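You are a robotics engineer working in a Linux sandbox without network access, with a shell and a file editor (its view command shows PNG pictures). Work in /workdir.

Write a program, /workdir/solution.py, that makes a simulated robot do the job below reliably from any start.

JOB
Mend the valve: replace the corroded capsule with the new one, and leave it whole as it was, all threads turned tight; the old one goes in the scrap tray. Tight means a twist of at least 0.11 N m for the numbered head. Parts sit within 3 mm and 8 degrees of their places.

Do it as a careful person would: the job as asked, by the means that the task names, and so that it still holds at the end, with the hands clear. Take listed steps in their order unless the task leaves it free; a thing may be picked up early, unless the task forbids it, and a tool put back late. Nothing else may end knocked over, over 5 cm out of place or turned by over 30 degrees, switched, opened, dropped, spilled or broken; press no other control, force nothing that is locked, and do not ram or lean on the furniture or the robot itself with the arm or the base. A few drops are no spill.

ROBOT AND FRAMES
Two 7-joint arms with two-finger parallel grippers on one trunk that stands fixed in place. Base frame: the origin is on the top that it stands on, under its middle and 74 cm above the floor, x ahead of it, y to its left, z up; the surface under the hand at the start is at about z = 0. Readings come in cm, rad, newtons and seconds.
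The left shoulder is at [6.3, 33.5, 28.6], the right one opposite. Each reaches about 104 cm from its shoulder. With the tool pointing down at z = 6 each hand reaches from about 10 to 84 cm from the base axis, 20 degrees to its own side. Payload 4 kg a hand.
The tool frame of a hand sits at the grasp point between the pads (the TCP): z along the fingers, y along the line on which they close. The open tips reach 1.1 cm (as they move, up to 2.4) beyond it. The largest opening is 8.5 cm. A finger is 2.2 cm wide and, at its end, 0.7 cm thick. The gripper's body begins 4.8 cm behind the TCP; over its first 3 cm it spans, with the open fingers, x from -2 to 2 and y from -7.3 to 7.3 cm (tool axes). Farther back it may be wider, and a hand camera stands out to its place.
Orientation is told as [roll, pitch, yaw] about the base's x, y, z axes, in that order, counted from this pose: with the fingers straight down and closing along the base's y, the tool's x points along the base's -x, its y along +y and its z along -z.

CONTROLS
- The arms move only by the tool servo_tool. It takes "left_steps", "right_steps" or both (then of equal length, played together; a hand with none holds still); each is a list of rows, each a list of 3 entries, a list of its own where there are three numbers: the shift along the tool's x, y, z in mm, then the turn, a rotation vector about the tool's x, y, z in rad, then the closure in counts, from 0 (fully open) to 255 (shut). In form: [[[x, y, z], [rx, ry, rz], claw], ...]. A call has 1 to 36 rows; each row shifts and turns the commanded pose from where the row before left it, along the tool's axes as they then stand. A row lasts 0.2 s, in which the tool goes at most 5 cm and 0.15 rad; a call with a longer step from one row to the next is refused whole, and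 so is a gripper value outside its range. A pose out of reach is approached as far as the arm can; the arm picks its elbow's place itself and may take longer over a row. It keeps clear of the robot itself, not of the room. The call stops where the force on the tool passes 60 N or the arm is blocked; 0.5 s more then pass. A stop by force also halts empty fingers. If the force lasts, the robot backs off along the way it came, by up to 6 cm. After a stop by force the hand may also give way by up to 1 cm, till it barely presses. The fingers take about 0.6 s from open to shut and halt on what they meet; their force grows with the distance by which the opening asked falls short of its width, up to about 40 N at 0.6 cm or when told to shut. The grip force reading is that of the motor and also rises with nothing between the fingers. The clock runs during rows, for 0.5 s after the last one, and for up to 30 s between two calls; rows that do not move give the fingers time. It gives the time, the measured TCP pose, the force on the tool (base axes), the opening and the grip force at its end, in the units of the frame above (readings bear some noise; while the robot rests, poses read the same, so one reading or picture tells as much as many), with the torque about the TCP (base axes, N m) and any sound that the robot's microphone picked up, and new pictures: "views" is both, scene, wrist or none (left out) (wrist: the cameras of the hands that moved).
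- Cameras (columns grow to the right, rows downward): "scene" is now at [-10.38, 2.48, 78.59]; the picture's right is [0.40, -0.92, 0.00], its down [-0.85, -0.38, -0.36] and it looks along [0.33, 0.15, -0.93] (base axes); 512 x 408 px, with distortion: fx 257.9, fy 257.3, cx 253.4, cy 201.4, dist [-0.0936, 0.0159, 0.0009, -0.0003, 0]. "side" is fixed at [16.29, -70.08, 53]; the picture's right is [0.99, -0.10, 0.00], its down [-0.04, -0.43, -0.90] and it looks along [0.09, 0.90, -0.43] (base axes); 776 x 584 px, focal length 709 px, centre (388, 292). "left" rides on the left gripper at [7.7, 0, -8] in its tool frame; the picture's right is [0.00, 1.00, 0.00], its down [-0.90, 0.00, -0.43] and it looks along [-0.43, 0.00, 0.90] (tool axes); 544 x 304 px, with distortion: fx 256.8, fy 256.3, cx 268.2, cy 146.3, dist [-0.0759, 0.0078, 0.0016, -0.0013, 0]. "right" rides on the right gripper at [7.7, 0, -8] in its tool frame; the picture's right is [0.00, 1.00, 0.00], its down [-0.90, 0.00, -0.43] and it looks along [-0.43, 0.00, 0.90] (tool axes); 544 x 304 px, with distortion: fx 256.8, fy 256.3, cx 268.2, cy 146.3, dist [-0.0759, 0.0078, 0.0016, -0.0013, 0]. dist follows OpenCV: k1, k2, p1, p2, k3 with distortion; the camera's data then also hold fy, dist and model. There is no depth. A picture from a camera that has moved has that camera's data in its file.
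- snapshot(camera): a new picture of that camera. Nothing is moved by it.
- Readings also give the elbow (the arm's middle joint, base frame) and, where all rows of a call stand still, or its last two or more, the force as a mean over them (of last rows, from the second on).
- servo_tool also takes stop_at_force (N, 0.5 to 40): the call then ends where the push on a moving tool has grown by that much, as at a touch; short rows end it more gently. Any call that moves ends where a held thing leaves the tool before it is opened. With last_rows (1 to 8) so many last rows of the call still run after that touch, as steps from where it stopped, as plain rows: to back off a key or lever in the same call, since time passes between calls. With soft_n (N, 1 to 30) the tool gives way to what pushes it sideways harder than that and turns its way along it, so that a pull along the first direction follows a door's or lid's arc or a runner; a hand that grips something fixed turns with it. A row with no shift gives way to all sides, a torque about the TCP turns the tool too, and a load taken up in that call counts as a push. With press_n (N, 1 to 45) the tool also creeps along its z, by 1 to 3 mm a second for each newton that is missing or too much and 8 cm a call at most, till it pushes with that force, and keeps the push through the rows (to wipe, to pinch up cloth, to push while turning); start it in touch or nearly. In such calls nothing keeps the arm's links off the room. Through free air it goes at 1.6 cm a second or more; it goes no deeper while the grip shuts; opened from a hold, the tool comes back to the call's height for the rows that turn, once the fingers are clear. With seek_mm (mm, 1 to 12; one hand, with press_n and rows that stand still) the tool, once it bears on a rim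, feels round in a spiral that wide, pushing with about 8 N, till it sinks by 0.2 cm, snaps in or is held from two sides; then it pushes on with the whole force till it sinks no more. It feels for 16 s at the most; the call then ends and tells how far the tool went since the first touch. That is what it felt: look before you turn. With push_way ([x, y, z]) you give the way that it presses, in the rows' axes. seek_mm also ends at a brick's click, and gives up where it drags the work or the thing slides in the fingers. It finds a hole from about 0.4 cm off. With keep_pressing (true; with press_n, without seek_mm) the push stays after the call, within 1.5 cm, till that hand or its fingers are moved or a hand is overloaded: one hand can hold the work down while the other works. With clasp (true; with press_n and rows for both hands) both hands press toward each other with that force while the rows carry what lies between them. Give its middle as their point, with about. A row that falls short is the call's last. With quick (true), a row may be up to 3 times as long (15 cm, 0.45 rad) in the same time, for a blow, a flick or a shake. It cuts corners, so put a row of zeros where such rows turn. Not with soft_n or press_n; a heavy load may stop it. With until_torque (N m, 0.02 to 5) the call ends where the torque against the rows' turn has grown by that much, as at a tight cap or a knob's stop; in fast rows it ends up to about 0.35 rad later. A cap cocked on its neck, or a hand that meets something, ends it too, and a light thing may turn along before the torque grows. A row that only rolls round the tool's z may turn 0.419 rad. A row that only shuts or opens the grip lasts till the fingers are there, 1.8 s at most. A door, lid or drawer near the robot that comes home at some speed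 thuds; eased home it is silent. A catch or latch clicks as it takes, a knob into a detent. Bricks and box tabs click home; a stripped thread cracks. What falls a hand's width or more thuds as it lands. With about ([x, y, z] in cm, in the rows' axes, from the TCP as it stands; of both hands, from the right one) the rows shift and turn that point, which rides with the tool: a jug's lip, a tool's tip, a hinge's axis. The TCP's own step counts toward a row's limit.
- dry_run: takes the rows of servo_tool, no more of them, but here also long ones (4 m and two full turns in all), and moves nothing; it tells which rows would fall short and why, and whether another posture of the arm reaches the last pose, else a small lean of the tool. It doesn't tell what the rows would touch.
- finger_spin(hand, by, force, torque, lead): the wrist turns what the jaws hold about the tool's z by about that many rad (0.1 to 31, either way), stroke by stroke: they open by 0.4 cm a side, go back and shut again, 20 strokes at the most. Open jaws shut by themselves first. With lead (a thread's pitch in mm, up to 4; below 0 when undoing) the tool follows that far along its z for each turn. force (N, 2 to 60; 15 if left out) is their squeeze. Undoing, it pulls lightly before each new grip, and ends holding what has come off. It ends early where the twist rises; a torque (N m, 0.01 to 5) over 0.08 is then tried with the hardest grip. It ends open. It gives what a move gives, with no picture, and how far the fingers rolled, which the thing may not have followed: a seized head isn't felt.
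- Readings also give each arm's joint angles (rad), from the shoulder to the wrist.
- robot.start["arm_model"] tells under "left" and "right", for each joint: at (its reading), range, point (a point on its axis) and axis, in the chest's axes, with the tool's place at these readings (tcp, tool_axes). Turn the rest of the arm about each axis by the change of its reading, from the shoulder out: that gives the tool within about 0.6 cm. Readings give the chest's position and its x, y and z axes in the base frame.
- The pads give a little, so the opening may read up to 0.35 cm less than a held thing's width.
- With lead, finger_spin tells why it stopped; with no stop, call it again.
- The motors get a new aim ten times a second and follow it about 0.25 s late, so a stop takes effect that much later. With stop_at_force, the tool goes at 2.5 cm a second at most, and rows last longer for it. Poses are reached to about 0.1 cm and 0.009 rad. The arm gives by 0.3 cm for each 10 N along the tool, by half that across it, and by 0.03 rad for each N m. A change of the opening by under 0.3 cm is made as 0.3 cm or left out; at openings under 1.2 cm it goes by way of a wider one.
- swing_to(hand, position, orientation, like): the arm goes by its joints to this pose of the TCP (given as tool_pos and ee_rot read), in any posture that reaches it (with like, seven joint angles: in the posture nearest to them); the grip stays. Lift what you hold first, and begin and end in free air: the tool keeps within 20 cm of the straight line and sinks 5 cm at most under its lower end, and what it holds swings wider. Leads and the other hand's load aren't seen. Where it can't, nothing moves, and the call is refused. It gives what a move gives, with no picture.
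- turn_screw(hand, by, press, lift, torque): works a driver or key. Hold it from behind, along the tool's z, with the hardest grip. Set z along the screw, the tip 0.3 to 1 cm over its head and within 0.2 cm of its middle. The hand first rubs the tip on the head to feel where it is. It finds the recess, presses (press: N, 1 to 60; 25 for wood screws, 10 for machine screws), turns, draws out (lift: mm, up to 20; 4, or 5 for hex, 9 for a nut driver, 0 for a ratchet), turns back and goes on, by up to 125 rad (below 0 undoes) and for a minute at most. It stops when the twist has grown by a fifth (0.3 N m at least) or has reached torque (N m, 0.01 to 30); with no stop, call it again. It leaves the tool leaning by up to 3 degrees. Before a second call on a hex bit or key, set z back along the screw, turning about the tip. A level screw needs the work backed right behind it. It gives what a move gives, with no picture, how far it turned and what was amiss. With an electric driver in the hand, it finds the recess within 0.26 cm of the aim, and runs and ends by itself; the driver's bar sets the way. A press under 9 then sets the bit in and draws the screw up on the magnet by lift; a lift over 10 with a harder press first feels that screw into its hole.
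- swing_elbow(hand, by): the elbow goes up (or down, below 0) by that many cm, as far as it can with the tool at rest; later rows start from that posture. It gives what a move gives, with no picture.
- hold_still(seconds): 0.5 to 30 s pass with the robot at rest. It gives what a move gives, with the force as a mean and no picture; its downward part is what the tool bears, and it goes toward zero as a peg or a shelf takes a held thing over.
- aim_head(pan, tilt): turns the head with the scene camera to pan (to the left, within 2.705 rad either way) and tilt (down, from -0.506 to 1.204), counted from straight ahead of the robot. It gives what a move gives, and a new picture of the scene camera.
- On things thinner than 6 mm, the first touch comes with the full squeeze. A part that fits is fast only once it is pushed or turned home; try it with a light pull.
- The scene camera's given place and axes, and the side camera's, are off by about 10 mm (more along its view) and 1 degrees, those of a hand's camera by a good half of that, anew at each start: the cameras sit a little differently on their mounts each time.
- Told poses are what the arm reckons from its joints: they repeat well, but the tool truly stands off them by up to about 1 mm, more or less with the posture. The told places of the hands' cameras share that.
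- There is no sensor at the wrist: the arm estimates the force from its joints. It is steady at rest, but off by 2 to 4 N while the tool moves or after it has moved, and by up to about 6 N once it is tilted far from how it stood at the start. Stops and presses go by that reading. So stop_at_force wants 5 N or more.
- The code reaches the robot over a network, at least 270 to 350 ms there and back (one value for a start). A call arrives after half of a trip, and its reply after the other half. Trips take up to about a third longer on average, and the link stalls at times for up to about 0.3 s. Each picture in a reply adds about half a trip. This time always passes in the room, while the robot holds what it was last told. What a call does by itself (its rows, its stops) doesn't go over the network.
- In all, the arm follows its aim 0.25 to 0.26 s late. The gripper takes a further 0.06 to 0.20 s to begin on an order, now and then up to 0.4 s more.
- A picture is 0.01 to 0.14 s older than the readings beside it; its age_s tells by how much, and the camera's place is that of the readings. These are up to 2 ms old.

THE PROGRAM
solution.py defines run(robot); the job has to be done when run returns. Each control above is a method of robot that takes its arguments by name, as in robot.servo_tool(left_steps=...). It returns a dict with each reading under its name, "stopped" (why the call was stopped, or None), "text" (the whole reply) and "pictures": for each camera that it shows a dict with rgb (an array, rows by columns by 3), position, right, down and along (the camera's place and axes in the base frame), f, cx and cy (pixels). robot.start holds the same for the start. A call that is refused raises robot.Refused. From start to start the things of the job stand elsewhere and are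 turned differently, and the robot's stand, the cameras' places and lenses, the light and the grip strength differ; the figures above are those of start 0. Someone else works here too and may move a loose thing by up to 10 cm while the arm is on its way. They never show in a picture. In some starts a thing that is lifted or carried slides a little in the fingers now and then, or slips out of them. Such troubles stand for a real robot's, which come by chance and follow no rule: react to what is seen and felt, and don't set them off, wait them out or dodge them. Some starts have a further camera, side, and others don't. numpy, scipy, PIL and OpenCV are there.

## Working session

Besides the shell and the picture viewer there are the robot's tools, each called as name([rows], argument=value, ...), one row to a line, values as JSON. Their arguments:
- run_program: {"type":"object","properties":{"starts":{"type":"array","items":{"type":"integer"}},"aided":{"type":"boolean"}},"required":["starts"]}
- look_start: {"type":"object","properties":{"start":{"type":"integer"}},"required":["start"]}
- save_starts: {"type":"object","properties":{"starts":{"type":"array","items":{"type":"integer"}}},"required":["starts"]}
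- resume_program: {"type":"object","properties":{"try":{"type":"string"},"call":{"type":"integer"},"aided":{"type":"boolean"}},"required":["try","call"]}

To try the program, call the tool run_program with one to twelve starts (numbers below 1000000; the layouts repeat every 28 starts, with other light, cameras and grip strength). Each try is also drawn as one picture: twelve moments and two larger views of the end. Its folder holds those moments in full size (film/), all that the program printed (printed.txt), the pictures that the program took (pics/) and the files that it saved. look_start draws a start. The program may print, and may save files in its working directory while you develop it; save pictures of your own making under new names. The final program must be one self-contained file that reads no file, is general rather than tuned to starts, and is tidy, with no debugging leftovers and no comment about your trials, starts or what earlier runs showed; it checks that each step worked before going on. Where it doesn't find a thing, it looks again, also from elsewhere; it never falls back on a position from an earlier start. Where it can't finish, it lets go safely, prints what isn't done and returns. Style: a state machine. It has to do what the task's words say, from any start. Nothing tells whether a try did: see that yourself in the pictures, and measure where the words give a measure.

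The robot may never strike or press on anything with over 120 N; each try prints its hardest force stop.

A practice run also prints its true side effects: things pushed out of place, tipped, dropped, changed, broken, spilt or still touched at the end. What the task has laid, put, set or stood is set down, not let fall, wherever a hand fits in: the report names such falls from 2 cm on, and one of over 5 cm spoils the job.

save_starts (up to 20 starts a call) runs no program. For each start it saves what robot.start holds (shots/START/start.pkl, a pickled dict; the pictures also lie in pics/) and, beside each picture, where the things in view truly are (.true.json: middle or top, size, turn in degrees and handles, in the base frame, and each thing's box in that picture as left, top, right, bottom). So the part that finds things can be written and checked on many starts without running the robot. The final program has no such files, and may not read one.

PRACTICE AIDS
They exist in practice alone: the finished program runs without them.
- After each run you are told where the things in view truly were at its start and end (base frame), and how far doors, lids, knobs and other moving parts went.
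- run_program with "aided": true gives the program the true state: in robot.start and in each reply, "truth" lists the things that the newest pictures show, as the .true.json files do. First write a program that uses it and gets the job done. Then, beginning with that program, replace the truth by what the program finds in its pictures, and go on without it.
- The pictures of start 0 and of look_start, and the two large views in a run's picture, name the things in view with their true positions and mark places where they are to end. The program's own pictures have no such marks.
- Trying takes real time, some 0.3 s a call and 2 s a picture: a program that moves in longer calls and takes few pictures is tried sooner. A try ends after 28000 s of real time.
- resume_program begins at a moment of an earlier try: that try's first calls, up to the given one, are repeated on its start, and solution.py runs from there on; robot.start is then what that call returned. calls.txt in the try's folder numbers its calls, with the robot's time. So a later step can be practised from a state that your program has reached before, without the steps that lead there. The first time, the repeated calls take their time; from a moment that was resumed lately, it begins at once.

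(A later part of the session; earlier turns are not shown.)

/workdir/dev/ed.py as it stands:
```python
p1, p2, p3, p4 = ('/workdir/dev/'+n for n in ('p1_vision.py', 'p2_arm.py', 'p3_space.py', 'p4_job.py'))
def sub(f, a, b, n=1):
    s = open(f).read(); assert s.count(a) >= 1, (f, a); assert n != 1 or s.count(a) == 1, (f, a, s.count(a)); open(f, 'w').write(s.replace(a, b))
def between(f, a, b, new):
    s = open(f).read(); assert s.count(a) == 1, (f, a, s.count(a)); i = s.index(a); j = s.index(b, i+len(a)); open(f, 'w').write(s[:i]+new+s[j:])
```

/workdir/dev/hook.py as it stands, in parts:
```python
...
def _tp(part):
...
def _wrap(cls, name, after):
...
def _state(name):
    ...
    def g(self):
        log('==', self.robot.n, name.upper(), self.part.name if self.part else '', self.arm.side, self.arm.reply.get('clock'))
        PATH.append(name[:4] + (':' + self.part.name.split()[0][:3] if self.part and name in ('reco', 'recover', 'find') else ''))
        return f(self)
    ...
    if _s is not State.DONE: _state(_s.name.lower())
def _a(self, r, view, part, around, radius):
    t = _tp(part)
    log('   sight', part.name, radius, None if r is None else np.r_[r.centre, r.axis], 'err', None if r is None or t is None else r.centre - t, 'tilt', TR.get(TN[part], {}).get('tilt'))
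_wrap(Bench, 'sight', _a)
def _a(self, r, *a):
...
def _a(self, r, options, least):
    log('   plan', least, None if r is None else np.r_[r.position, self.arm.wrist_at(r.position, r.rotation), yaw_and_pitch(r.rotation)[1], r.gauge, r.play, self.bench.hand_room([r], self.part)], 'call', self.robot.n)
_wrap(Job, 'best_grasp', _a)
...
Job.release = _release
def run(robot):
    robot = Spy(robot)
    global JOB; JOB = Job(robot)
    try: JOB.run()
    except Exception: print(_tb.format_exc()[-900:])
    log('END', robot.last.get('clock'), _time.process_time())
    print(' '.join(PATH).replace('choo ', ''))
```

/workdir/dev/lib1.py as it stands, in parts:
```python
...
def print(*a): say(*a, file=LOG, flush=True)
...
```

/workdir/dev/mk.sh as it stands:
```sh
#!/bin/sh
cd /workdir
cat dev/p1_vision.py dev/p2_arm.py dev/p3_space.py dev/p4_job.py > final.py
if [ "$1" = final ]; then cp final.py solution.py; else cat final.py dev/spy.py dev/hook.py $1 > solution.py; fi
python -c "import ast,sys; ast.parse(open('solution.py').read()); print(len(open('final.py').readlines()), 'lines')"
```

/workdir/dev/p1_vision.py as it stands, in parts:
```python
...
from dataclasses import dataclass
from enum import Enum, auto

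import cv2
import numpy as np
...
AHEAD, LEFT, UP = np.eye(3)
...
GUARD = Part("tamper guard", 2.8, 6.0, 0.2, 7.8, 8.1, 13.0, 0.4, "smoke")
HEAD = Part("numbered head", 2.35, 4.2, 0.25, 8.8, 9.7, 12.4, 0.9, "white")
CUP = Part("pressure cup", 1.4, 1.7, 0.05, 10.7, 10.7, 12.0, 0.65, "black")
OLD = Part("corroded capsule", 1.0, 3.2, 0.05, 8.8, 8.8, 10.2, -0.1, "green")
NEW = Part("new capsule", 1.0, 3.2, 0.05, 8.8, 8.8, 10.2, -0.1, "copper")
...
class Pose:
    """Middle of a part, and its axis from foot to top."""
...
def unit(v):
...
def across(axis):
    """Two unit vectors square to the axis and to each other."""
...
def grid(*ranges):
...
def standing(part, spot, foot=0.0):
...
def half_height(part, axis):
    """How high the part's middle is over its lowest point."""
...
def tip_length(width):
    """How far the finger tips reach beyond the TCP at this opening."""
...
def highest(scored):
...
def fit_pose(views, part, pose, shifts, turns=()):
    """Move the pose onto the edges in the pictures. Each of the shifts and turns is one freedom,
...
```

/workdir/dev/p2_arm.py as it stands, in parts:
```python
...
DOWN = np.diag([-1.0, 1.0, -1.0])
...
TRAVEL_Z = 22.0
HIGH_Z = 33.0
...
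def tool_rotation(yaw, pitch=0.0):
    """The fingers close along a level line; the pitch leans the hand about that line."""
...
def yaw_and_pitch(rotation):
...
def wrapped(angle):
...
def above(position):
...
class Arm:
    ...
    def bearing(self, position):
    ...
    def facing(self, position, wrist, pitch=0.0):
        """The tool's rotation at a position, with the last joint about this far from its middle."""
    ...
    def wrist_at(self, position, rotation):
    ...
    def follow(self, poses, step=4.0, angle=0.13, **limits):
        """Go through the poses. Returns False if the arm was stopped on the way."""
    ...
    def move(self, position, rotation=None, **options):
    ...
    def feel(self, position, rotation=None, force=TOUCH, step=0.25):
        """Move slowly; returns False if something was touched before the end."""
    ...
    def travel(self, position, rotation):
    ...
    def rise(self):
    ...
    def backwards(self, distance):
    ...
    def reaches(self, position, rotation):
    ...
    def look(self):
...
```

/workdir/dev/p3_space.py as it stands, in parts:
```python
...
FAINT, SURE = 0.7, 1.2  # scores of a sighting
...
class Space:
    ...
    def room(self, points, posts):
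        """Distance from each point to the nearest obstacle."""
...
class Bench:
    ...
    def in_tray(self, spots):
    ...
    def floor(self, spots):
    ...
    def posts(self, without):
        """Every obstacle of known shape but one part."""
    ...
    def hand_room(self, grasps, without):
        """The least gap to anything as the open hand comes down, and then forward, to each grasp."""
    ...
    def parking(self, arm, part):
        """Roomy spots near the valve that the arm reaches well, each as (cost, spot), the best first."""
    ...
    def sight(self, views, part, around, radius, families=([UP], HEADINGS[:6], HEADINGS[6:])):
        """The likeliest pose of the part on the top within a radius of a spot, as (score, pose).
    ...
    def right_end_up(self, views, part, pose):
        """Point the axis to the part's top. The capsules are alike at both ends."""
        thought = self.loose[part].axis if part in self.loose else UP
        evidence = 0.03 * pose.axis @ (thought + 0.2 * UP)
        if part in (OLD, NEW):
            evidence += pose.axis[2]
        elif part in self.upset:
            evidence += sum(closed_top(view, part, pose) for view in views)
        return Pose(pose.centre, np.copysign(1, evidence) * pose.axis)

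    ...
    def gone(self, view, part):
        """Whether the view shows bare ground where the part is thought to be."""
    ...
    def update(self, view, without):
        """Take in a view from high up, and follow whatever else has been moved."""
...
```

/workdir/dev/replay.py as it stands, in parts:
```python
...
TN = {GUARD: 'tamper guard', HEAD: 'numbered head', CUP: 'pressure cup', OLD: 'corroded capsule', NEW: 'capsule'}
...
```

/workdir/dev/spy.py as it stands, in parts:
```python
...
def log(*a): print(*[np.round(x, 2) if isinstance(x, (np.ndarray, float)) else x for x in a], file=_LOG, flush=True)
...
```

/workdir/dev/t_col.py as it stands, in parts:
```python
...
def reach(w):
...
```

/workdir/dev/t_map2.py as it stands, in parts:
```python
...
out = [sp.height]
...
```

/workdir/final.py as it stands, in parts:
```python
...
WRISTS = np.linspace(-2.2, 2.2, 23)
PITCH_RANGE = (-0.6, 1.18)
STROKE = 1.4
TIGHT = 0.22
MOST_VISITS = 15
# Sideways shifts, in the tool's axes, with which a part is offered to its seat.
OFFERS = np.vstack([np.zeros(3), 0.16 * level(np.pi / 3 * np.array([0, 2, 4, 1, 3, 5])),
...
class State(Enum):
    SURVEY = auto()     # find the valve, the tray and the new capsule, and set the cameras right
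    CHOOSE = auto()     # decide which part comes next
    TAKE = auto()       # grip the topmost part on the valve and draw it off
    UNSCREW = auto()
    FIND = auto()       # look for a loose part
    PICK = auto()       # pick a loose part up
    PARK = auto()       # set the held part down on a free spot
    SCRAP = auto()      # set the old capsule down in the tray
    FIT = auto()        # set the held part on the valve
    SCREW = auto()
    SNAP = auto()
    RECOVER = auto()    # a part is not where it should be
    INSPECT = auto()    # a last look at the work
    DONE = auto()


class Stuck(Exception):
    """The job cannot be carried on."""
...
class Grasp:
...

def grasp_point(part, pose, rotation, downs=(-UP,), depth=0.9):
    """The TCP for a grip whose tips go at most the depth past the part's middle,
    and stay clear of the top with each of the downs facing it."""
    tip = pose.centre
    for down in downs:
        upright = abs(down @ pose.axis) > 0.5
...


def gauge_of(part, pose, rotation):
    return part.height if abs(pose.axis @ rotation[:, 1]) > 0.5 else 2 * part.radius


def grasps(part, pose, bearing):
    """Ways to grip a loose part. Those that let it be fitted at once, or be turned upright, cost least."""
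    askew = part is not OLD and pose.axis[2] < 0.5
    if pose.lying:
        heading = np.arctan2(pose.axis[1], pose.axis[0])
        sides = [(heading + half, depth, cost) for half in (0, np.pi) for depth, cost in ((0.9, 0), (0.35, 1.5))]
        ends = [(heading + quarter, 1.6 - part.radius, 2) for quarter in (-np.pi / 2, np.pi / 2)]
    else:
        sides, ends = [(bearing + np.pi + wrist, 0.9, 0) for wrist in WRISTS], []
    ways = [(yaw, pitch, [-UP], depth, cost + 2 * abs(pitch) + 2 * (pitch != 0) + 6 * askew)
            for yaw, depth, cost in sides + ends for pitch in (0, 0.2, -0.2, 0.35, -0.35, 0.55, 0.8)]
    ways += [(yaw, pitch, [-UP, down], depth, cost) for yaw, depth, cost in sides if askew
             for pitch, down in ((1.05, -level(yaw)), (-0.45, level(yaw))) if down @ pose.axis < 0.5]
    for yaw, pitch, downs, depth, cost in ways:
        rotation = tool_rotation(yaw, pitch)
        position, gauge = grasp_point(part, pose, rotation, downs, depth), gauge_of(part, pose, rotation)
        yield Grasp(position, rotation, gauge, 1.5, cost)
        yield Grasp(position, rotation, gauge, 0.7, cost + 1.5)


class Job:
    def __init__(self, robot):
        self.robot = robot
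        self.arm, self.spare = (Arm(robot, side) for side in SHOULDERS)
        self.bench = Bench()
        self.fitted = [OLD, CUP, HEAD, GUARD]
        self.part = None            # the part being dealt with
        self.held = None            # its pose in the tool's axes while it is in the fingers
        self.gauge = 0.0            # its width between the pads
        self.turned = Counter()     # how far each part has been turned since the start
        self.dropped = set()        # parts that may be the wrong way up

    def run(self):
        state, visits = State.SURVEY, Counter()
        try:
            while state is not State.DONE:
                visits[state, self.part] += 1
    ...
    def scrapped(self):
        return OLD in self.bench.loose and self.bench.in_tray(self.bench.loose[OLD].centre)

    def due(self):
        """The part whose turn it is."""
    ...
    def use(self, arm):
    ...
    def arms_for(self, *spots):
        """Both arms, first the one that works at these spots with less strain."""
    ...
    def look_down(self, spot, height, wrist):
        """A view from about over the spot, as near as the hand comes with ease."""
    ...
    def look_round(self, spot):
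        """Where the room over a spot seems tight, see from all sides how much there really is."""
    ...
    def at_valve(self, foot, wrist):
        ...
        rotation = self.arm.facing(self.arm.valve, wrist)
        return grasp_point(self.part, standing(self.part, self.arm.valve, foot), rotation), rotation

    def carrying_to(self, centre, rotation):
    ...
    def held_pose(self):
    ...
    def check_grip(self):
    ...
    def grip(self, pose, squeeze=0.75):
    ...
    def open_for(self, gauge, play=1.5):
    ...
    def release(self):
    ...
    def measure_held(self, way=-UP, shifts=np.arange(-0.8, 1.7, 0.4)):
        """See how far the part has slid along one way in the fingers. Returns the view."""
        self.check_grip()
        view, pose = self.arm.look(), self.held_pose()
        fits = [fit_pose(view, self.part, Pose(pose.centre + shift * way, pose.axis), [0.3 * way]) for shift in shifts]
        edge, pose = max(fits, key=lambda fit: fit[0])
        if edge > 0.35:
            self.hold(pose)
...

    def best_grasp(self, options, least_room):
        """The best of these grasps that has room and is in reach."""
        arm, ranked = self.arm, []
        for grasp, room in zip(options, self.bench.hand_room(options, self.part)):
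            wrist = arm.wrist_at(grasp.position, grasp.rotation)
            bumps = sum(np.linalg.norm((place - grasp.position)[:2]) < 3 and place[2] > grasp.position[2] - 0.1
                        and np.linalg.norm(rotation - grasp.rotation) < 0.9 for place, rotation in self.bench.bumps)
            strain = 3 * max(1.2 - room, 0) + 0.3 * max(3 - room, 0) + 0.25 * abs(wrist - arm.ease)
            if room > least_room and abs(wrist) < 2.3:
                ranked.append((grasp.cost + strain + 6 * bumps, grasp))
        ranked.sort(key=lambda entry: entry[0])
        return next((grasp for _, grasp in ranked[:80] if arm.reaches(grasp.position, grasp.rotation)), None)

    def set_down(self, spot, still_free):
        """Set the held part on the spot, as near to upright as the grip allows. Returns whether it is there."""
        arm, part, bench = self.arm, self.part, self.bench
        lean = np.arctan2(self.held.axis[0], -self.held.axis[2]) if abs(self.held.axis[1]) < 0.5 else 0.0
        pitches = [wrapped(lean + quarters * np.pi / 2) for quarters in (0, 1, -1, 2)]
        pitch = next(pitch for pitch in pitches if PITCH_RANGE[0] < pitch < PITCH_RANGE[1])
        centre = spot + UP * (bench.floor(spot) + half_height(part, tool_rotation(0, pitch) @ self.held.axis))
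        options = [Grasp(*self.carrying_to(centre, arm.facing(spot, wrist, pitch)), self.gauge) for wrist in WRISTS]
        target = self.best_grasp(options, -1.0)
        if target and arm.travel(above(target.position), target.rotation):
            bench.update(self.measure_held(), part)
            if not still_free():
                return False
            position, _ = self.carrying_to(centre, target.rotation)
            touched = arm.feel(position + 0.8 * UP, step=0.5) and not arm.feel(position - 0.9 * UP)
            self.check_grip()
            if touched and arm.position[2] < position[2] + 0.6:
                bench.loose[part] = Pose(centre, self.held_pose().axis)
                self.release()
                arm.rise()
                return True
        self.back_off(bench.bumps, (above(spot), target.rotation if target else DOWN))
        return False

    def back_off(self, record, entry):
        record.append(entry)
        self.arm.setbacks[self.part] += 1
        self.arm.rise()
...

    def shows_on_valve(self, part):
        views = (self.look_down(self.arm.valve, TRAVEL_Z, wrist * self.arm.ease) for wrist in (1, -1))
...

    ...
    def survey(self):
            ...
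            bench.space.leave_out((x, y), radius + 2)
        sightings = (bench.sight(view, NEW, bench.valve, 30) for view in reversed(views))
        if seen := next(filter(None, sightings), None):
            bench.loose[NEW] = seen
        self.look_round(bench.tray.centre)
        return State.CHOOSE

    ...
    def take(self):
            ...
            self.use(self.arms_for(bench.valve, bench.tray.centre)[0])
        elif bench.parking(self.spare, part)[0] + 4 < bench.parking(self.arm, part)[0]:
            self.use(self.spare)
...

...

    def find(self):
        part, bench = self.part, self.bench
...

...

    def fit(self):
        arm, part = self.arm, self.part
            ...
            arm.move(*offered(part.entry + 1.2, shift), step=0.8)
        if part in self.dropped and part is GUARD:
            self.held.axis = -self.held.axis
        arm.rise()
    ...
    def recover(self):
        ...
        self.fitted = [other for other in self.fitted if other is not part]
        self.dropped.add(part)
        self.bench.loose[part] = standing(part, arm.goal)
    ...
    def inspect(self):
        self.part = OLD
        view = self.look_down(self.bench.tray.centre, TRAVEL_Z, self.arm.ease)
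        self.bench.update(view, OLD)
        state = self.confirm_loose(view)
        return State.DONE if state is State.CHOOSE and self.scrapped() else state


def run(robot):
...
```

```bash
cd /workdir/dev && cat > /tmp/e.py <<'EOF'
import sys; sys.path.insert(0, '/workdir/dev')
from ed import *
sub(p3, 'evidence = 0.03 * pose.axis', 'evidence = 0.1 * pose.axis')
sub(p4, 'PITCH_RANGE = (-0.6, 1.18)\n', 'PITCHES = np.r_[-0.56, np.arange(-5, 13) / 10]\n')
sub(p4, 'MOST_VISITS = 15', 'MOST_VISITS = 20')
sub(p4, '''    FIND = auto()       # look for a loose part
''', '''    FIND = auto()       # look for a loose part where it was left
    SEARCH = auto()     # look for it from all sides, and ever farther off
''')
between(p4, 'def grasp_point(', 'class Job:', '''def gauge_of(part, pose, rotation):
    return part.height if abs(pose.axis @ rotation[:, 1]) > 0.5 else 2 * part.radius


def grasp_point(part, pose, rotation, depth):
    """The TCP for a grip whose tips go this far past the part's middle."""
    return pose.centre + (depth - tip_length(gauge_of(part, pose, rotation))) * rotation[:, 2]


def free_depth(part, axis, pitch):
    """How far past the middle of a part that rests on the top the tips can go without touching the top."""
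    return (half_height(part, axis) - 0.2 - 1.1 * abs(np.sin(pitch))) / np.cos(pitch)


def settled(axis):
    """The axis of a part that is let go with this axis, once it is at rest."""
    return unit(axis * ([1, 1, 0] if abs(axis[2]) < 0.7 else UP))


def quarter_turns(part, axis):
    """How far a part at rest is from being fit for its place."""
    quarters = round(1 - axis[2])
    return {OLD: 0, NEW: quarters % 2}.get(part, quarters)


def landings(part, axis, depth):
    """The pitches, as (cost, pitch), at which a part can be set down so that it settles without toppling.
    The axis is in the tool's axes. Those that leave the part nearest to upright cost least."""
    for pitch in PITCHES:
        landed = tool_rotation(0, pitch) @ axis
        rest = settled(landed)
        tipping = np.arctan2(half_height(part, across(rest)[0] if rest[2] else rest[[2, 2, 2]] + UP), half_height(part, rest))
        lean = np.arccos(min(landed @ rest, 1)) / tipping
        if lean < 0.52:
            too_deep = max(depth - free_depth(part, landed, pitch) - 0.1, 0)
            yield 9 * quarter_turns(part, rest) + 2 * abs(pitch) + 4 * lean ** 2 + 3 * too_deep, pitch


def grasps(part, pose, bearing):
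    """Ways to grip a loose part. Those that let it be fitted at once, or be turned upright, cost least."""
    if pose.lying:
        yaws = np.arctan2(pose.axis[1], pose.axis[0]) + np.pi / 2 * np.arange(4)
    else:
        yaws = bearing + np.pi + WRISTS
    for yaw, pitch in grid(yaws, [0, 0.2, -0.2, 0.35, -0.35, -0.5, 0.55, 0.8, 1.0]):
        rotation = tool_rotation(yaw, pitch)
        gauge = gauge_of(part, pose, rotation)
        if pose.lying:
            depths = (0.9, 0.35) if gauge == 2 * part.radius else (1.6 - part.radius,)
        else:
            depths = (0.3,) if pitch else (part.depth,)
        for depth in np.minimum(depths, free_depth(part, pose.axis, pitch)):
            position = grasp_point(part, pose, rotation, depth)
            cost = (min(landings(part, pose.axis @ rotation, depth))[0] + 2 * abs(pitch) + (pitch != 0)
                    + 2.5 * (0.9 - depth) + (gauge != 2 * part.radius))
            yield Grasp(position, rotation, gauge, 1.5, cost)
            yield Grasp(position, rotation, gauge, 0.7, cost + 1.5)


''')
sub(p4, '''        tipping = np.arctan2(half_height(part, across(rest)[0] if rest[2] else rest[[2, 2, 2]] + UP), half_height(part, rest))
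''', '''        tipping = np.arctan((2 * part.radius / part.height) ** (1 if rest[2] else -1))
''')
sub(p4, '''        self.dropped = set()        # parts that may be the wrong way up
''', '''        self.binned = False         # whether the old capsule has been set down in the tray
''')
sub(p4, '''        return OLD in self.bench.loose and self.bench.in_tray(self.bench.loose[OLD].centre)
''', '''        """Whether the old capsule is in the tray: set down there, or fallen where the fingers cannot get at it."""
        final = self.binned or self.arm.setbacks[OLD] + self.spare.setbacks[OLD] > 5
        return final and OLD in self.bench.loose and self.bench.in_tray(self.bench.loose[OLD].centre)
''')
sub(p4, '''standing(self.part, self.arm.valve, foot), rotation), rotation''', '''standing(self.part, self.arm.valve, foot), rotation, self.part.depth), rotation''')
sub(p4, '''        fits = [fit_pose(view, self.part, Pose(pose.centre + shift * way, pose.axis), [0.3 * way]) for shift in shifts]
        edge, pose = max(fits, key=lambda fit: fit[0])
''', '''        guesses = [Pose(pose.centre + shift * way, pose.axis) for shift in shifts]
        edge, pose = highest(fit_pose([view], self.part, guess, [0.3 * way]) for guess in guesses)
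''')
between(p4, '    def best_grasp(self', '    def shows_on_valve', '''    def best_grasp(self, options, least_room):
        """The best of these grasps that has room and is in reach."""
        arm = self.arm
        positions, rotations, costs = (np.array([getattr(grasp, name) for grasp in options])
                                       for name in ("position", "rotation", "cost"))
        rooms = self.bench.hand_room(options, self.part)
        wrists = np.array([arm.wrist_at(grasp.position, grasp.rotation) for grasp in options])
        costs += 3 * np.maximum(1.2 - rooms, 0) + 0.3 * np.maximum(3 - rooms, 0) + 0.25 * abs(wrists - arm.ease)
        costs[(rooms < least_room) | (abs(wrists) > 2.3)] = np.inf
        for place, rotation in self.bench.bumps:
            near = (np.linalg.norm((positions - place)[:, :2], axis=1) < 3) & (positions[:, 2] < place[2] + 0.1)
            costs += 6 * near * (np.linalg.norm(rotations - rotation, axis=(1, 2)) < 0.9)
        for _ in range(min(np.isfinite(costs).sum(), 60)):
            best = costs.argmin()
            if arm.reaches(positions[best], rotations[best]):
                return options[best]
            costs += 0.7 * (np.linalg.norm(rotations - rotations[best], axis=(1, 2)) < 0.5)
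            costs[best] = np.inf
        return None

    def ways_down(self, spots):
        """Poses of the hand that set the held part on one of the spots, each given as (cost, spot)."""
        arm, part, held = self.arm, self.part, self.held
        ways = sorted(landings(part, held.axis, tip_length(self.gauge) - held.centre[2]))
        for cost, pitch in ways[:4] + [way for way in ways[4:] if abs(way[1]) < 0.35]:
            for (spot_cost, spot), wrist in product(spots, WRISTS):
                rotation = arm.facing(spot, wrist, pitch)
                axis = rotation @ held.axis
                centre = spot + UP * (self.bench.floor(spot) + half_height(part, axis))
                awkward = 0.0
                if quarter_turns(part, settled(axis)) == 1:
                    # To turn it upright, the next grip needs the camera on the side of its top.
                    awkward = 3 * max(abs(wrapped(np.arctan2(axis[1], axis[0]) - arm.bearing(spot))) - 1.2, 0)
                yield Grasp(*self.carrying_to(centre, rotation), self.gauge, cost=cost + spot_cost / 2 + awkward)

    def set_down(self, spots):
        """Set the held part on one of the spots, as near to upright as the grip allows. Returns whether it is there."""
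        arm, part, bench = self.arm, self.part, self.bench
        target = self.best_grasp(list(self.ways_down(spots)), -0.5)
        if not target:
            self.back_off(bench.bumps, (above(spots[0][1]), DOWN))
            return False
        centre = target.position + target.rotation @ self.held.centre
        before = bench.space.room(centre, bench.posts(part)), bench.in_tray(centre)
        if arm.travel(above(target.position), target.rotation):
            bench.update(self.measure_held(), part)
            if bench.space.room(centre, bench.posts(part)) < before[0] - 1 or bench.in_tray(centre) != before[1]:
                return False
            position, _ = self.carrying_to(centre, target.rotation)
            touched = not (arm.feel(position + 0.8 * UP, step=0.5) and arm.feel(position - 1.8 * UP))
            self.check_grip()
            if touched and arm.position[2] < position[2] + 0.6 + 0.3 * arm.setbacks[part]:
                axis = settled(self.held_pose().axis)
                bench.loose[part] = Pose(np.r_[centre[:2], bench.floor(centre) + half_height(part, axis)], axis)
                self.release()
                arm.move(arm.backwards(2), step=0.7)
                arm.rise()
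                return True
        self.back_off(bench.bumps, (above(target.position), target.rotation))
        return False

    def back_off(self, record, entry):
        """Note where the hand has failed, and take it up again."""
        record.append(entry)
        self.arm.setbacks[self.part] += 1
        self.arm.move(self.arm.backwards(2), step=1)
        self.arm.rise()
        return State.SEARCH

    def confirm_loose(self):
        """See that the part is where it was set down."""
        return State.CHOOSE if self.bench.follow(self.arm.look(), self.part) else State.FIND

''')
sub(p4, '''        sightings = (bench.sight(view, NEW, bench.valve, 30) for view in reversed(views))
        if seen := next(filter(None, sightings), None):
            bench.loose[NEW] = seen
''', '''        score, seen = highest(bench.sight([view], NEW, bench.valve, 30, [[UP]]) for view in views)
        if score > SURE:
            bench.loose[NEW] = seen
''')
sub(p4, "bench.parking(self.spare, part)[0] + 4 < bench.parking(self.arm, part)[0]", "bench.parking(self.spare, part)[0][0] + 4 < bench.parking(self.arm, part)[0][0]")
between(p4, '    def find(self):', '    def fit(self):', '''    def go_after(self):
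        """Where the part was last seen. The arm that suits that place is made ready."""
        part, bench = self.part, self.bench
        last = bench.loose[part].centre if part in bench.loose else bench.valve
        self.use(self.arms_for(last, bench.tray.centre if part is OLD else bench.valve)[0])
        return last

    def found(self):
        misplaced = self.part is not OLD and self.bench.in_tray(self.bench.loose[self.part].centre)
        return State.PICK if self.part is self.due() or misplaced else State.CHOOSE

    def find(self):
        part, bench = self.part, self.bench
        if part in bench.upset or part not in bench.loose:
            return State.SEARCH
        last = self.go_after()
        view = self.look_down(last, TRAVEL_Z, self.arm.ease)
        bench.update(view, part)
        if not bench.follow(view, part, 13):
            return State.SEARCH
        return self.found() if np.linalg.norm(bench.loose[part].centre - last) < 6 else State.FIND

    def search(self):
        part, bench = self.part, self.bench
        last = self.go_after()
        bench.upset.add(part)
        stations = [(last, TRAVEL_Z, 15), (last, HIGH_Z, 30)]
        stations += [(bench.valve + [x, y, 0], HIGH_Z, 40) for x, y in ((0, -22), (0, 22), (14, 0), (-9, 0))]
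        score, seen = FAINT, None
        for spot, height, radius in stations:
            wrists = np.copysign(2.1, self.arm.wrist) * np.array([1, 0, -1])
            views = [self.look_down(spot, height, wrist) for wrist in wrists]
            for view in views:
                bench.update(view, part)
            score, seen = highest([(score, seen), bench.sight(views, part, spot, radius)])
            if score > SURE:
                break
        if seen is None:
            if self.shows_on_valve(part):
                return State.TAKE
            raise Stuck(f"the {part.name} is not to be seen")
        bench.loose[part] = seen
        if np.linalg.norm((seen.centre - last)[:2]) < 6:
            return self.found()
        bench.misses.append(last)
        return State.SEARCH

    def plan_grasp(self, pose):
        for least_room in (-0.1, -1.5, -4):
            for arm in (self.arm, self.spare):
                self.use(arm)
                if grasp := self.best_grasp(list(grasps(self.part, pose, arm.bearing(pose.centre))), least_room):
                    return grasp
        raise Stuck(f"the {self.part.name} is out of reach")

    def pick(self):
        part, bench = self.part, self.bench
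        planned = bench.loose[part]
        self.look_round(planned.centre)
        grasp = self.plan_grasp(planned)
        arm, rotation = self.arm, grasp.rotation
        approach = (2 * planned.centre[2] + 1) * rotation[:, 2]
        self.open_for(grasp.gauge)
        hover = grasp.position - approach
        if not (arm.travel(above(hover), rotation) and arm.feel(hover, step=0.5)):
            return self.back_off(bench.bumps, (above(grasp.position), rotation))
        view = arm.look()
        if not bench.follow(view, part) and bench.gone(view, part):
            return self.back_off(bench.misses, planned.centre)
        pose = bench.loose[part]
        if np.linalg.norm(pose.centre - planned.centre) > 0.8 or pose.axis @ planned.axis < 0.97:
            arm.rise()
            return State.FIND
        position = grasp.position + pose.centre - planned.centre
        self.open_for(grasp.gauge, grasp.play)
        arm.move(position - approach)
        if not arm.feel(position, step=0.3):
            if np.linalg.norm(position - arm.position) > 0.5:
                return self.back_off(bench.bumps, (np.r_[position[:2], arm.position[2]], rotation))
            arm.move(arm.backwards(0.1))
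        self.grip(pose)
        sideways = unit(rotation[:, 0] * [1, 1, 0])
        self.measure_held(sideways, (-0.4, 0, 0.4))
        if abs((self.held_pose().centre - pose.centre) @ sideways) > 0.6:
            return State.RECOVER
        if not (arm.feel(arm.backwards(3), force=SNAG) and arm.feel(above(arm.goal), force=SNAG, step=0.5)):
            bench.misses.append(pose.centre)
            bench.bumps.append((above(position), rotation))
            return State.RECOVER
        self.check_grip()
        if part is OLD:
            return State.SCRAP
        return State.FIT if part is self.due() and self.held.axis[2] < -0.995 else State.PARK

    def park(self):
        return self.confirm_loose() if self.set_down(self.bench.parking(self.arm, self.part)) else State.PARK

    def scrap(self):
        self.binned = self.set_down([(0, self.bench.tray.centre)])
        if self.binned:
            return self.confirm_loose()
        self.look_round(self.bench.tray.centre)
        return State.SCRAP if self.arm.setbacks[OLD] < 3 else State.PARK

''')
sub(p4, '''        if part in self.dropped and part is GUARD:
''', '''        if part in self.bench.upset:
''')
sub(p4, 'self.dropped.add(part)', 'self.bench.upset.add(part)')
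between(p4, '        view = self.look_down(self.bench.tray.centre, TRAVEL_Z', 'def run(', '''        view = self.look_down(self.bench.tray.centre, TRAVEL_Z, self.arm.ease)
        self.bench.update(view, OLD)
        return State.DONE if self.bench.follow(view, OLD) and self.scrapped() else State.SEARCH


''')
sub(p4, 'TIGHT = 0.22\n', 'TIGHT = 0.22\nSNAG = 12.0\n')
sub(p1, 'from enum import Enum, auto\n', 'from enum import Enum, auto\nfrom itertools import product\n')
h = '/workdir/dev/hook.py'
between(h, 'def _a(self, r, view, part, around, radius):', "_wrap(Bench, 'sight'", '''def _a(self, r, views, part, around, radius, *f):
    t = _tp(part); s, r = r
    if radius == 30 and len(views) == 1: return
    log('   sight', part.name.split()[0], len(views), radius, float(s), None if r is None else np.r_[r.centre, r.axis], 'err', None if r is None or t is None else r.centre - t, 'tilt', TR.get(TN[part], {}).get('tilt'))
''')
sub(h, "('reco', 'recover', 'find')", "('recover', 'find', 'search')")
sub(h, "r.gauge, r.play, self", "r.gauge, r.play, r.cost, self")
EOF
python /tmp/e.py && cd .. && sh dev/mk.sh dev/drop.py && cd dev && python - <<'EOF'
from replay import *
for part in (GUARD, HEAD, CUP, NEW):
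    for name, axis in (('up', UP), ('lying', AHEAD), ('inv', -UP)):
        pose = Pose(np.array([30, 0, half_height(part, axis)]), axis); t0 = time.time()
        gs = sorted(grasps(part, pose, 0.), key=lambda g: g.cost); seen = set(); out = []
        for g in gs:
            y, p = yaw_and_pitch(g.rotation); d = tip_length(g.gauge)-(pose.centre-g.position)@g.rotation[:, 2]
            key = round(p, 2), round(y, 1) if pose.lying else 0
            if key in seen: continue
            seen.add(key); l = min(landings(part, axis@g.rotation, d)); out.append(f'y{key[1]} p{p:.2f} d{d:.1f} c{g.cost:.1f}->{l[1]}')
        print(part.name[:5], name, f'{time.time()-t0:.1f}s', ' | '.join(out[:6]))
EOF
```

```text
1367 lines
tampe up 0.1s y0 p0.00 d0.4 c1.2->0.0 | y0 p0.20 d0.3 c3.2->0.1 | y0 p-0.20 d0.3 c3.2->-0.1 | y0 p0.35 d0.3 c3.8->0.2 | y0 p-0.35 d0.3 c3.8->-0.2 | y0 p-0.50 d0.3 c4.4->-0.4
tampe lying 0.1s y3.1 p0.00 d0.9 c3.4->1.2 | y3.1 p-0.35 d0.9 c4.0->1.1 | y3.1 p-0.20 d0.9 c4.0->1.2 | y-0.0 p1.00 d0.9 c4.0->-0.4 | y3.1 p-0.50 d0.9 c4.0->0.9 | y-0.0 p0.80 d0.9 c4.0->-0.56
tampe inv 0.1s y0 p0.00 d0.4 c13.5->1.2 | y0 p-0.20 d0.3 c14.5->1.2 | y0 p1.00 d0.3 c14.5->-0.4 | y0 p-0.50 d0.3 c14.5->0.9 | y0 p0.80 d0.3 c14.5->-0.56 | y0 p-0.35 d0.3 c14.5->1.1
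numbe up 0.1s y0 p0.00 d0.9 c0.0->0.0 | y0 p0.20 d0.3 c3.1->0.0 | y0 p-0.20 d0.3 c3.1->0.0 | y0 p0.35 d0.3 c3.7->0.2 | y0 p-0.35 d0.3 c3.7->-0.2 | y0 p-0.50 d0.3 c4.3->-0.3
numbe lying 0.1s y3.1 p0.00 d0.9 c3.2->1.2 | y3.1 p-0.20 d0.9 c4.0->1.2 | y-0.0 p1.00 d0.9 c4.0->-0.4 | y3.1 p-0.50 d0.9 c4.0->0.9 | y-0.0 p0.80 d0.9 c4.0->-0.56 | y3.1 p-0.35 d0.9 c4.0->1.0
numbe inv 0.1s y0 p0.00 d0.9 c12.4->1.2 | y0 p-0.35 d0.3 c14.5->1.1 | y0 p-0.20 d0.3 c14.5->1.2 | y0 p1.00 d0.3 c14.5->-0.4 | y0 p-0.50 d0.3 c14.5->0.9 | y0 p0.80 d0.3 c14.6->-0.56
press up 0.1s y0 p0.00 d0.6 c0.6->0.0 | y0 p0.20 d0.3 c3.1->0.0 | y0 p-0.20 d0.3 c3.1->0.0 | y0 p0.35 d0.3 c3.7->0.1 | y0 p-0.35 d0.3 c3.7->-0.1 | y0 p-0.50 d0.1 c4.6->-0.2
press lying 0.1s y3.1 p0.00 d0.9 c4.0->1.1 | y3.1 p-0.50 d0.8 c4.4->0.6 | y-0.0 p0.55 d0.7 c4.4->-0.56 | y3.1 p-0.35 d0.9 c4.5->0.7 | y-0.0 p0.80 d0.6 c4.7->-0.5 | y3.1 p-0.20 d0.9 c4.8->0.9
press inv 0.1s y0 p-0.35 d0.3 c14.6->1.1 | y0 p-0.20 d0.3 c14.7->1.2 | y0 p-0.50 d0.1 c15.0->1.0 | y0 p0.80 d-0.2 c16.1->-0.56 | y0 p1.00 d-0.5 c16.6->-0.5 | y0 p0.00 d0.6 c18.6->0.0
new c up 0.1s y0 p0.00 d-0.1 c2.5->0.0 | y0 p0.20 d0.3 c3.2->0.1 | y0 p-0.20 d0.3 c3.2->-0.1 | y0 p0.35 d0.3 c3.8->0.3 | y0 p-0.35 d0.3 c3.8->-0.3 | y0 p-0.50 d0.3 c4.4->-0.4
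new c lying 0.1s y-0.0 p-0.20 d0.6 c4.9->1.2 | y3.1 p-0.20 d0.6 c4.9->1.2 | y-0.0 p-0.35 d0.5 c5.2->1.1 | y3.1 p-0.35 d0.5 c5.2->1.1 | y-0.0 p-0.50 d0.3 c5.5->1.0 | y3.1 p-0.50 d0.3 c5.5->1.0
new c inv 0.1s y0 p0.00 d-0.1 c2.5->0.0 | y0 p0.20 d0.3 c3.2->0.1 | y0 p-0.20 d0.3 c3.2->-0.1 | y0 p0.35 d0.3 c3.8->0.3 | y0 p-0.35 d0.3 c3.8->-0.3 | y0 p-0.50 d0.3 c4.4->-0.4
```

```bash
cd /workdir/dev && cat > /tmp/e.py <<'EOF'
import sys; sys.path.insert(0, '/workdir/dev')
from ed import *
between(p4, '        if pose.lying:\n            depths', '            yield Grasp(position, rotation, gauge, 1.5', '''        if not pose.lying:
            depths = [(0.3, 3.5) if pitch else (part.depth, 0)]
        elif gauge == part.height:
            depths = [(1.6 - part.radius, 2)]
        else:
            depths = [(0.9, 0), (0.35, 1.5)]
        for depth, cost in depths:
            depth = min(depth, free_depth(part, pose.axis, pitch))
            position = grasp_point(part, pose, rotation, depth)
            cheapest = sorted(landings(part, pose.axis @ rotation, depth))[:2]
            cost += np.mean(cheapest, 0)[0] + 2 * abs(pitch) + 2 * pitch ** 2
''')
EOF
python /tmp/e.py && cd .. && sh dev/mk.sh dev/drop.py && cd dev && cat > t_gr.py <<'EOF'
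from replay import *
for part in (GUARD, HEAD, CUP, NEW):
    for name, axis in (('up', UP), ('lying', AHEAD), ('inv', -UP)):
        pose = Pose(np.array([30, 0, half_height(part, axis)]), axis); t0 = time.time()
        gs = sorted(grasps(part, pose, 0.), key=lambda g: g.cost); seen = set(); out = []
        for g in gs:
            y, p = yaw_and_pitch(g.rotation); d = tip_length(g.gauge)-(pose.centre-g.position)@g.rotation[:, 2]
            key = round(p, 2), round(y, 1) if pose.lying else 0
            if key in seen: continue
            seen.add(key); l = min(landings(part, axis@g.rotation, d)); out.append(f'y{key[1]} p{p:.2f} d{d:.1f} c{g.cost:.1f}->{l[1]}')
        print(part.name[:5], name, ' | '.join(out[:5]))
EOF
python t_gr.py
```

```text
1370 lines
tampe up y0 p0.00 d0.4 c0.1->0.0 | y0 p0.20 d0.3 c4.3->0.1 | y0 p-0.20 d0.3 c4.3->-0.1 | y0 p0.35 d0.3 c5.0->0.2 | y0 p-0.35 d0.3 c5.0->-0.2
tampe lying y3.1 p-0.20 d0.9 c3.1->1.2 | y3.1 p-0.35 d0.9 c3.3->1.1 | y3.1 p-0.50 d0.9 c3.5->0.9 | y-0.0 p0.80 d0.9 c4.4->-0.56 | y-0.0 p1.00 d0.9 c5.0->-0.4
tampe inv y0 p0.00 d0.4 c15.1->1.2 | y0 p-0.20 d0.3 c15.6->1.2 | y0 p-0.35 d0.3 c15.7->1.1 | y0 p-0.50 d0.3 c16.0->0.9 | y0 p0.80 d0.3 c16.8->-0.56
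numbe up y0 p0.00 d0.9 c0.1->0.0 | y0 p0.20 d0.3 c4.2->0.0 | y0 p-0.20 d0.3 c4.2->0.0 | y0 p0.35 d0.3 c5.0->0.2 | y0 p-0.35 d0.3 c5.0->-0.2
numbe lying y3.1 p-0.20 d0.9 c3.1->1.2 | y3.1 p-0.35 d0.9 c3.2->1.0 | y3.1 p-0.50 d0.9 c3.5->0.9 | y-0.0 p0.80 d0.9 c4.3->-0.56 | y-0.0 p1.00 d0.9 c5.0->-0.4
numbe inv y0 p0.00 d0.9 c15.2->1.2 | y0 p-0.20 d0.3 c15.7->1.2 | y0 p-0.35 d0.3 c15.8->1.1 | y0 p-0.50 d0.3 c16.0->0.9 | y0 p0.80 d0.3 c16.9->-0.56
press up y0 p0.00 d0.6 c0.1->0.0 | y0 p0.20 d0.3 c4.2->0.0 | y0 p-0.20 d0.3 c4.2->0.0 | y0 p0.35 d0.3 c4.9->0.1 | y0 p-0.35 d0.3 c4.9->-0.1
press lying y-0.0 p0.55 d0.7 c3.7->-0.56 | y3.1 p-0.50 d0.8 c3.7->0.6 | y3.1 p-0.35 d0.9 c3.8->0.7 | y-0.0 p0.80 d0.6 c4.2->-0.5 | y3.1 p-0.20 d0.9 c4.2->0.9
press inv y0 p-0.35 d0.3 c15.8->1.1 | y0 p-0.20 d0.3 c16.0->1.2 | y0 p-0.50 d0.1 c16.1->1.0 | y0 p0.80 d-0.2 c17.2->-0.56 | y0 p1.00 d-0.5 c17.6->-0.5
new c up y0 p0.00 d-0.1 c0.2->0.0 | y0 p0.20 d0.3 c4.3->0.1 | y0 p-0.20 d0.3 c4.3->-0.1 | y0 p0.35 d0.3 c5.1->0.3 | y0 p-0.35 d0.3 c5.1->-0.3
new c lying y-0.0 p-0.35 d0.5 c3.3->1.1 | y3.1 p-0.35 d0.5 c3.3->1.1 | y-0.0 p-0.20 d0.6 c3.4->1.2 | y3.1 p-0.20 d0.6 c3.4->1.2 | y-0.0 p-0.50 d0.3 c3.6->1.0
new c inv y0 p0.00 d-0.1 c0.2->0.0 | y0 p0.20 d0.3 c4.3->0.1 | y0 p-0.20 d0.3 c4.3->-0.1 | y0 p0.35 d0.3 c5.1->0.3 | y0 p-0.35 d0.3 c5.1->-0.3
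```

run_program(starts=[1,2,3,6], aided=true)

```text
start 1: the program ran to its end; ended at 2889 s after 1055 calls; force stops 0; side effects: rv dial on the floor; picture: runs/028_start1/film.png
truly, at the start (base frame, cm): capsule middle [36.3, -7.0, 1.6], turned -63.0 degrees; numbered head middle [23.0, -6.0, 10.9], turned -90.0 degrees; tamper guard middle [23.0, -6.0, 10.8], turned -90.0 degrees; scrap top [26.3, -20.0, 0.4], turned -62.0 degrees; folded teal t-shirt middle [60.8, -55.0, 3.1], turned 1.0 degrees; folded blue t-shirt middle [60.5, -55.9, 1.0], turned -1.0 degrees; leaflet middle [54.0, -12.3, 13.3], turned -80.0 degrees; white lead plug middle [24.8, 10.6, 0.7], turned -180.0 degrees
truly, at the end (base frame, cm): capsule middle [23.0, -6.1, 10.4], turned -42.0 degrees; pressure cup middle [23.0, -6.1, 11.6], turned -110.0 degrees; numbered head middle [-95.6, 37.2, -71.7], turned 36.0 degrees; tamper guard middle [16.1, -5.0, 3.0], turned 34.0 degrees; corroded capsule middle [26.2, -20.1, 2.0], turned -57.0 degrees; scrap top [26.1, -20.2, 0.4], turned -61.0 degrees
Stopped: step SEARCH keeps failing. Not done: fit the numbered head; fit the tamper guard.
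surv take park DROP reco:tam find:tam sear:tam sear:tam take unsc park DROP reco:num find:num sear:num sear:num sear:num sear:num sear:num take park take scra find:new pick fit find:pre pick sear:pre pick fit find:num sear:num pick sear:num sear:num pick sear:num sear:num sear:num pick reco:num find:num sear:num sear:num sear:num sear:num sear:num pick sear:num sear:num sear:num pick reco:num find:num sear:num

start 2: the program ran to its end; ended at 2303 s after 905 calls; force stops 0; side effects: none; picture: runs/028_start2/film.png
truly, at the start (base frame, cm): capsule middle [32.1, -21.7, 1.6], turned -125.0 degrees; numbered head middle [23.0, -11.0, 10.9], turned -90.0 degrees; tamper guard middle [23.0, -11.0, 10.8], turned -90.0 degrees; scrap top [11.1, -13.2, 0.4], turned 45.0 degrees; leaflet middle [61.4, -5.7, 13.3], turned -90.0 degrees; white lead plug middle [24.8, 5.6, 0.7], turned -180.0 degrees
truly, at the end (base frame, cm): capsule middle [22.9, -11.0, 10.4], turned -157.0 degrees; numbered head middle [23.0, -11.0, 10.9], turned 3.0 degrees; tamper guard middle [23.0, -11.0, 10.8], turned -88.0 degrees; corroded capsule middle [10.8, -13.4, 2.0], turned -98.0 degrees; scrap top [11.1, -13.3, 0.4], turned 45.0 degrees
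The valve is mended, and the corroded capsule is in the scrap tray.
surv take park DROP reco:tam find:tam sear:tam take unsc park DROP reco:num find:num sear:num sear:num take park DROP reco:pre find:pre sear:pre sear:pre take scra DROP reco:cor take reco:cor find:cor sear:cor sear:cor pick scra find:new pick fit DROP reco:new find:new sear:new pick park find:new sear:new pick park find:new sear:new pick fit find:pre sear:pre pick park DROP reco:pre find:pre sear:pre sear:pre pick park find:pre sear:pre pick park find:pre sear:pre pick fit find:num sear:num pick fit DROP reco:num find:num sear:num sear:num sear:num pick reco:num find:num sear:num pick sear:num pick reco:num take unsc park find:num sear:num pick fit scre find:tam sear:tam pick park DROP reco:tam find:tam sear:tam sear:tam pick fit snap insp

start 3: the program ran to its end; ended at 3797 s after 1451 calls; force stops 0; side effects: rv dial on the floor; picture: runs/028_start3/film.png
truly, at the start (base frame, cm): capsule middle [15.5, 10.9, 1.6], turned 171.0 degrees; numbered head middle [23.0, 9.0, 10.9], turned -90.0 degrees; tamper guard middle [23.0, 9.0, 10.8], turned -90.0 degrees; scrap top [24.8, -5.5, 0.4], turned -78.0 degrees; leaflet middle [53.4, 1.2, 13.3], turned -89.0 degrees; scrap tray middle [24.8, -5.5, 1.1], turned -78.0 degrees; black lead plug middle [29.6, 41.4, 0.7], turned 180.0 degrees; white lead plug middle [24.8, 48.5, 0.7], turned 0.0 degrees; white lead middle [24.6, 37.0, 0.3]; white lead plug middle [24.8, 25.6, 0.7], turned -180.0 degrees; yellow lead plug middle [20.0, 29.7, 0.7], turned 180.0 degrees
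truly, at the end (base frame, cm): 
Stopped: step SEARCH keeps failing. Not done: fit the numbered head; fit the tamper guard.
surv take park DROP reco:tam find:tam sear:tam sear:tam take unsc park take park take scra find:new pick fit DROP reco:new find:new sear:new pick park find:new sear:new pick sear:new sear:new pick fit find:pre pick fit find:num pick fit DROP reco:num find:num sear:num sear:num sear:num pick sear:num pick sear:num pick sear:num pick sear:num pick sear:num pick sear:num pick sear:num pick sear:num pick sear:num pick sear:num pick sear:num pick sear:num pick sear:num pick sear:num pick sear:num pick sear:num pick sear:num pick

start 6: the program ran to its end; ended at 1654 s after 659 calls; force stops 0; side effects: none; picture: runs/028_start6/film.png
truly, at the start (base frame, cm): capsule middle [14.1, 5.9, 1.6], turned -123.0 degrees; numbered head middle [23.0, -1.0, 10.9], turned -90.0 degrees; tamper guard middle [23.0, -1.0, 10.8], turned -90.0 degrees; scrap top [34.5, -7.9, 0.4], turned -99.0 degrees; leaflet middle [55.4, -10.7, 13.3], turned -92.0 degrees; white lead plug middle [24.8, 15.6, 0.7], turned -180.0 degrees; black lead plug middle [29.6, 31.4, 0.7], turned 180.0 degrees; white lead middle [24.6, 27.0, 0.3]; scrap tray middle [34.5, -7.9, 1.1], turned -99.0 degrees; yellow lead plug middle [20.0, 19.7, 0.7], turned 180.0 degrees; folded teal t-shirt middle [60.8, -50.0, 3.1], turned 1.0 degrees; white lead plug middle [24.8, 38.5, 0.7], turned 0.0 degrees; folded blue t-shirt middle [60.5, -50.9, 1.0], turned -1.0 degrees
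truly, at the end (base frame, cm): capsule middle [23.0, -1.1, 10.4], turned -151.0 degrees; numbered head middle [23.0, -1.0, 10.9], turned 130.0 degrees; tamper guard middle [23.0, -1.0, 10.8], turned 60.0 degrees; corroded capsule middle [34.7, -8.0, 2.0], turned -82.0 degrees; scrap top [34.5, -7.9, 0.4], turned -99.0 degrees; grey lead plug middle [24.8, 47.3, 0.7], turned 180.0 degrees
The valve is mended, and the corroded capsule is in the scrap tray.
surv take park DROP reco:tam find:tam sear:tam sear:tam take unsc park DROP reco:num find:num sear:num sear:num take park take scra find:new pick sear:new sear:new pick fit find:pre pick fit find:num sear:num pick park DROP reco:num find:num sear:num sear:num pick park find:num sear:num pick park find:num sear:num pick park find:num sear:num pick fit scre find:tam sear:tam pick park DROP reco:tam find:tam sear:tam pick find:tam sear:tam pick find:tam sear:tam pick find:tam sear:tam pick find:tam sear:tam pick find:tam sear:tam pick find:tam sear:tam pick find:tam sear:tam pick find:tam sear:tam pick find:tam sear:tam pick find:tam sear:tam pick park find:tam sear:tam pick fit snap insp
```

```bash
cd /workdir && for s in 1 3; do echo "=== $s"; grep -n "DROP" runs/028_start$s/log.txt; grep -E "T [0-9]+ numbered head" runs/028_start$s/log.txt | cut -c1-90; done
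```

```text
=== 1
19:   DROP tamper guard [ 10.04 -12.98  22.03]
66:   DROP numbered head [ 12.03 -16.03  20.02]
      T 0 numbered head [23.0, -6.0, 10.9] -90.0 0
      T 75 numbered head [23.0, -6.0, 11.1] 71.0 0
      T 80 numbered head [23.0, -6.0, 11.2] -129.0 0
      T 85 numbered head [23.0, -6.0, 11.3] 32.0 0
      T 90 numbered head [23.0, -6.0, 11.5] -168.0 0
      T 95 numbered head [23.0, -6.0, 11.6] -7.0 0
      T 100 numbered head [23.0, -6.0, 11.7] 154.0 0
      T 105 numbered head [23.0, -6.0, 11.8] -46.0 0
      T 106 numbered head [23.0, -6.0, 12.4] -46.0 0
      T 107 numbered head [23.0, -6.0, 14.9] -46.0 0
      T 108 numbered head [22.9, -6.0, 20.8] -46.0 0
      T 109 numbered head [23.0, -6.0, 20.8] -46.0 0
      T 110 numbered head [22.9, -6.0, 20.7] -46.0 0
      T 111 numbered head [12.1, -16.0, 20.7] 137.0 0
      T 112 numbered head [12.0, -16.0, 20.7] 137.0 0
      T 113 numbered head [-2.7, -12.1, 3.9] 134.0 33
      T 114 numbered head [-89.6, -1.1, -71.7] -62.0 92
      T 115 numbered head [-96.0, 37.1, -71.7] 18.0 92
      T 116 numbered head [-95.6, 37.2, -71.7] 36.0 92
=== 3
19:   DROP tamper guard [ 9.09 13.71 22.04]
82:   DROP new capsule [18.12 10.35 22.18]
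141:   DROP numbered head [22.85  9.01 21.96]
      T 0 numbered head [23.0, 9.0, 10.9] -90.0 0
```

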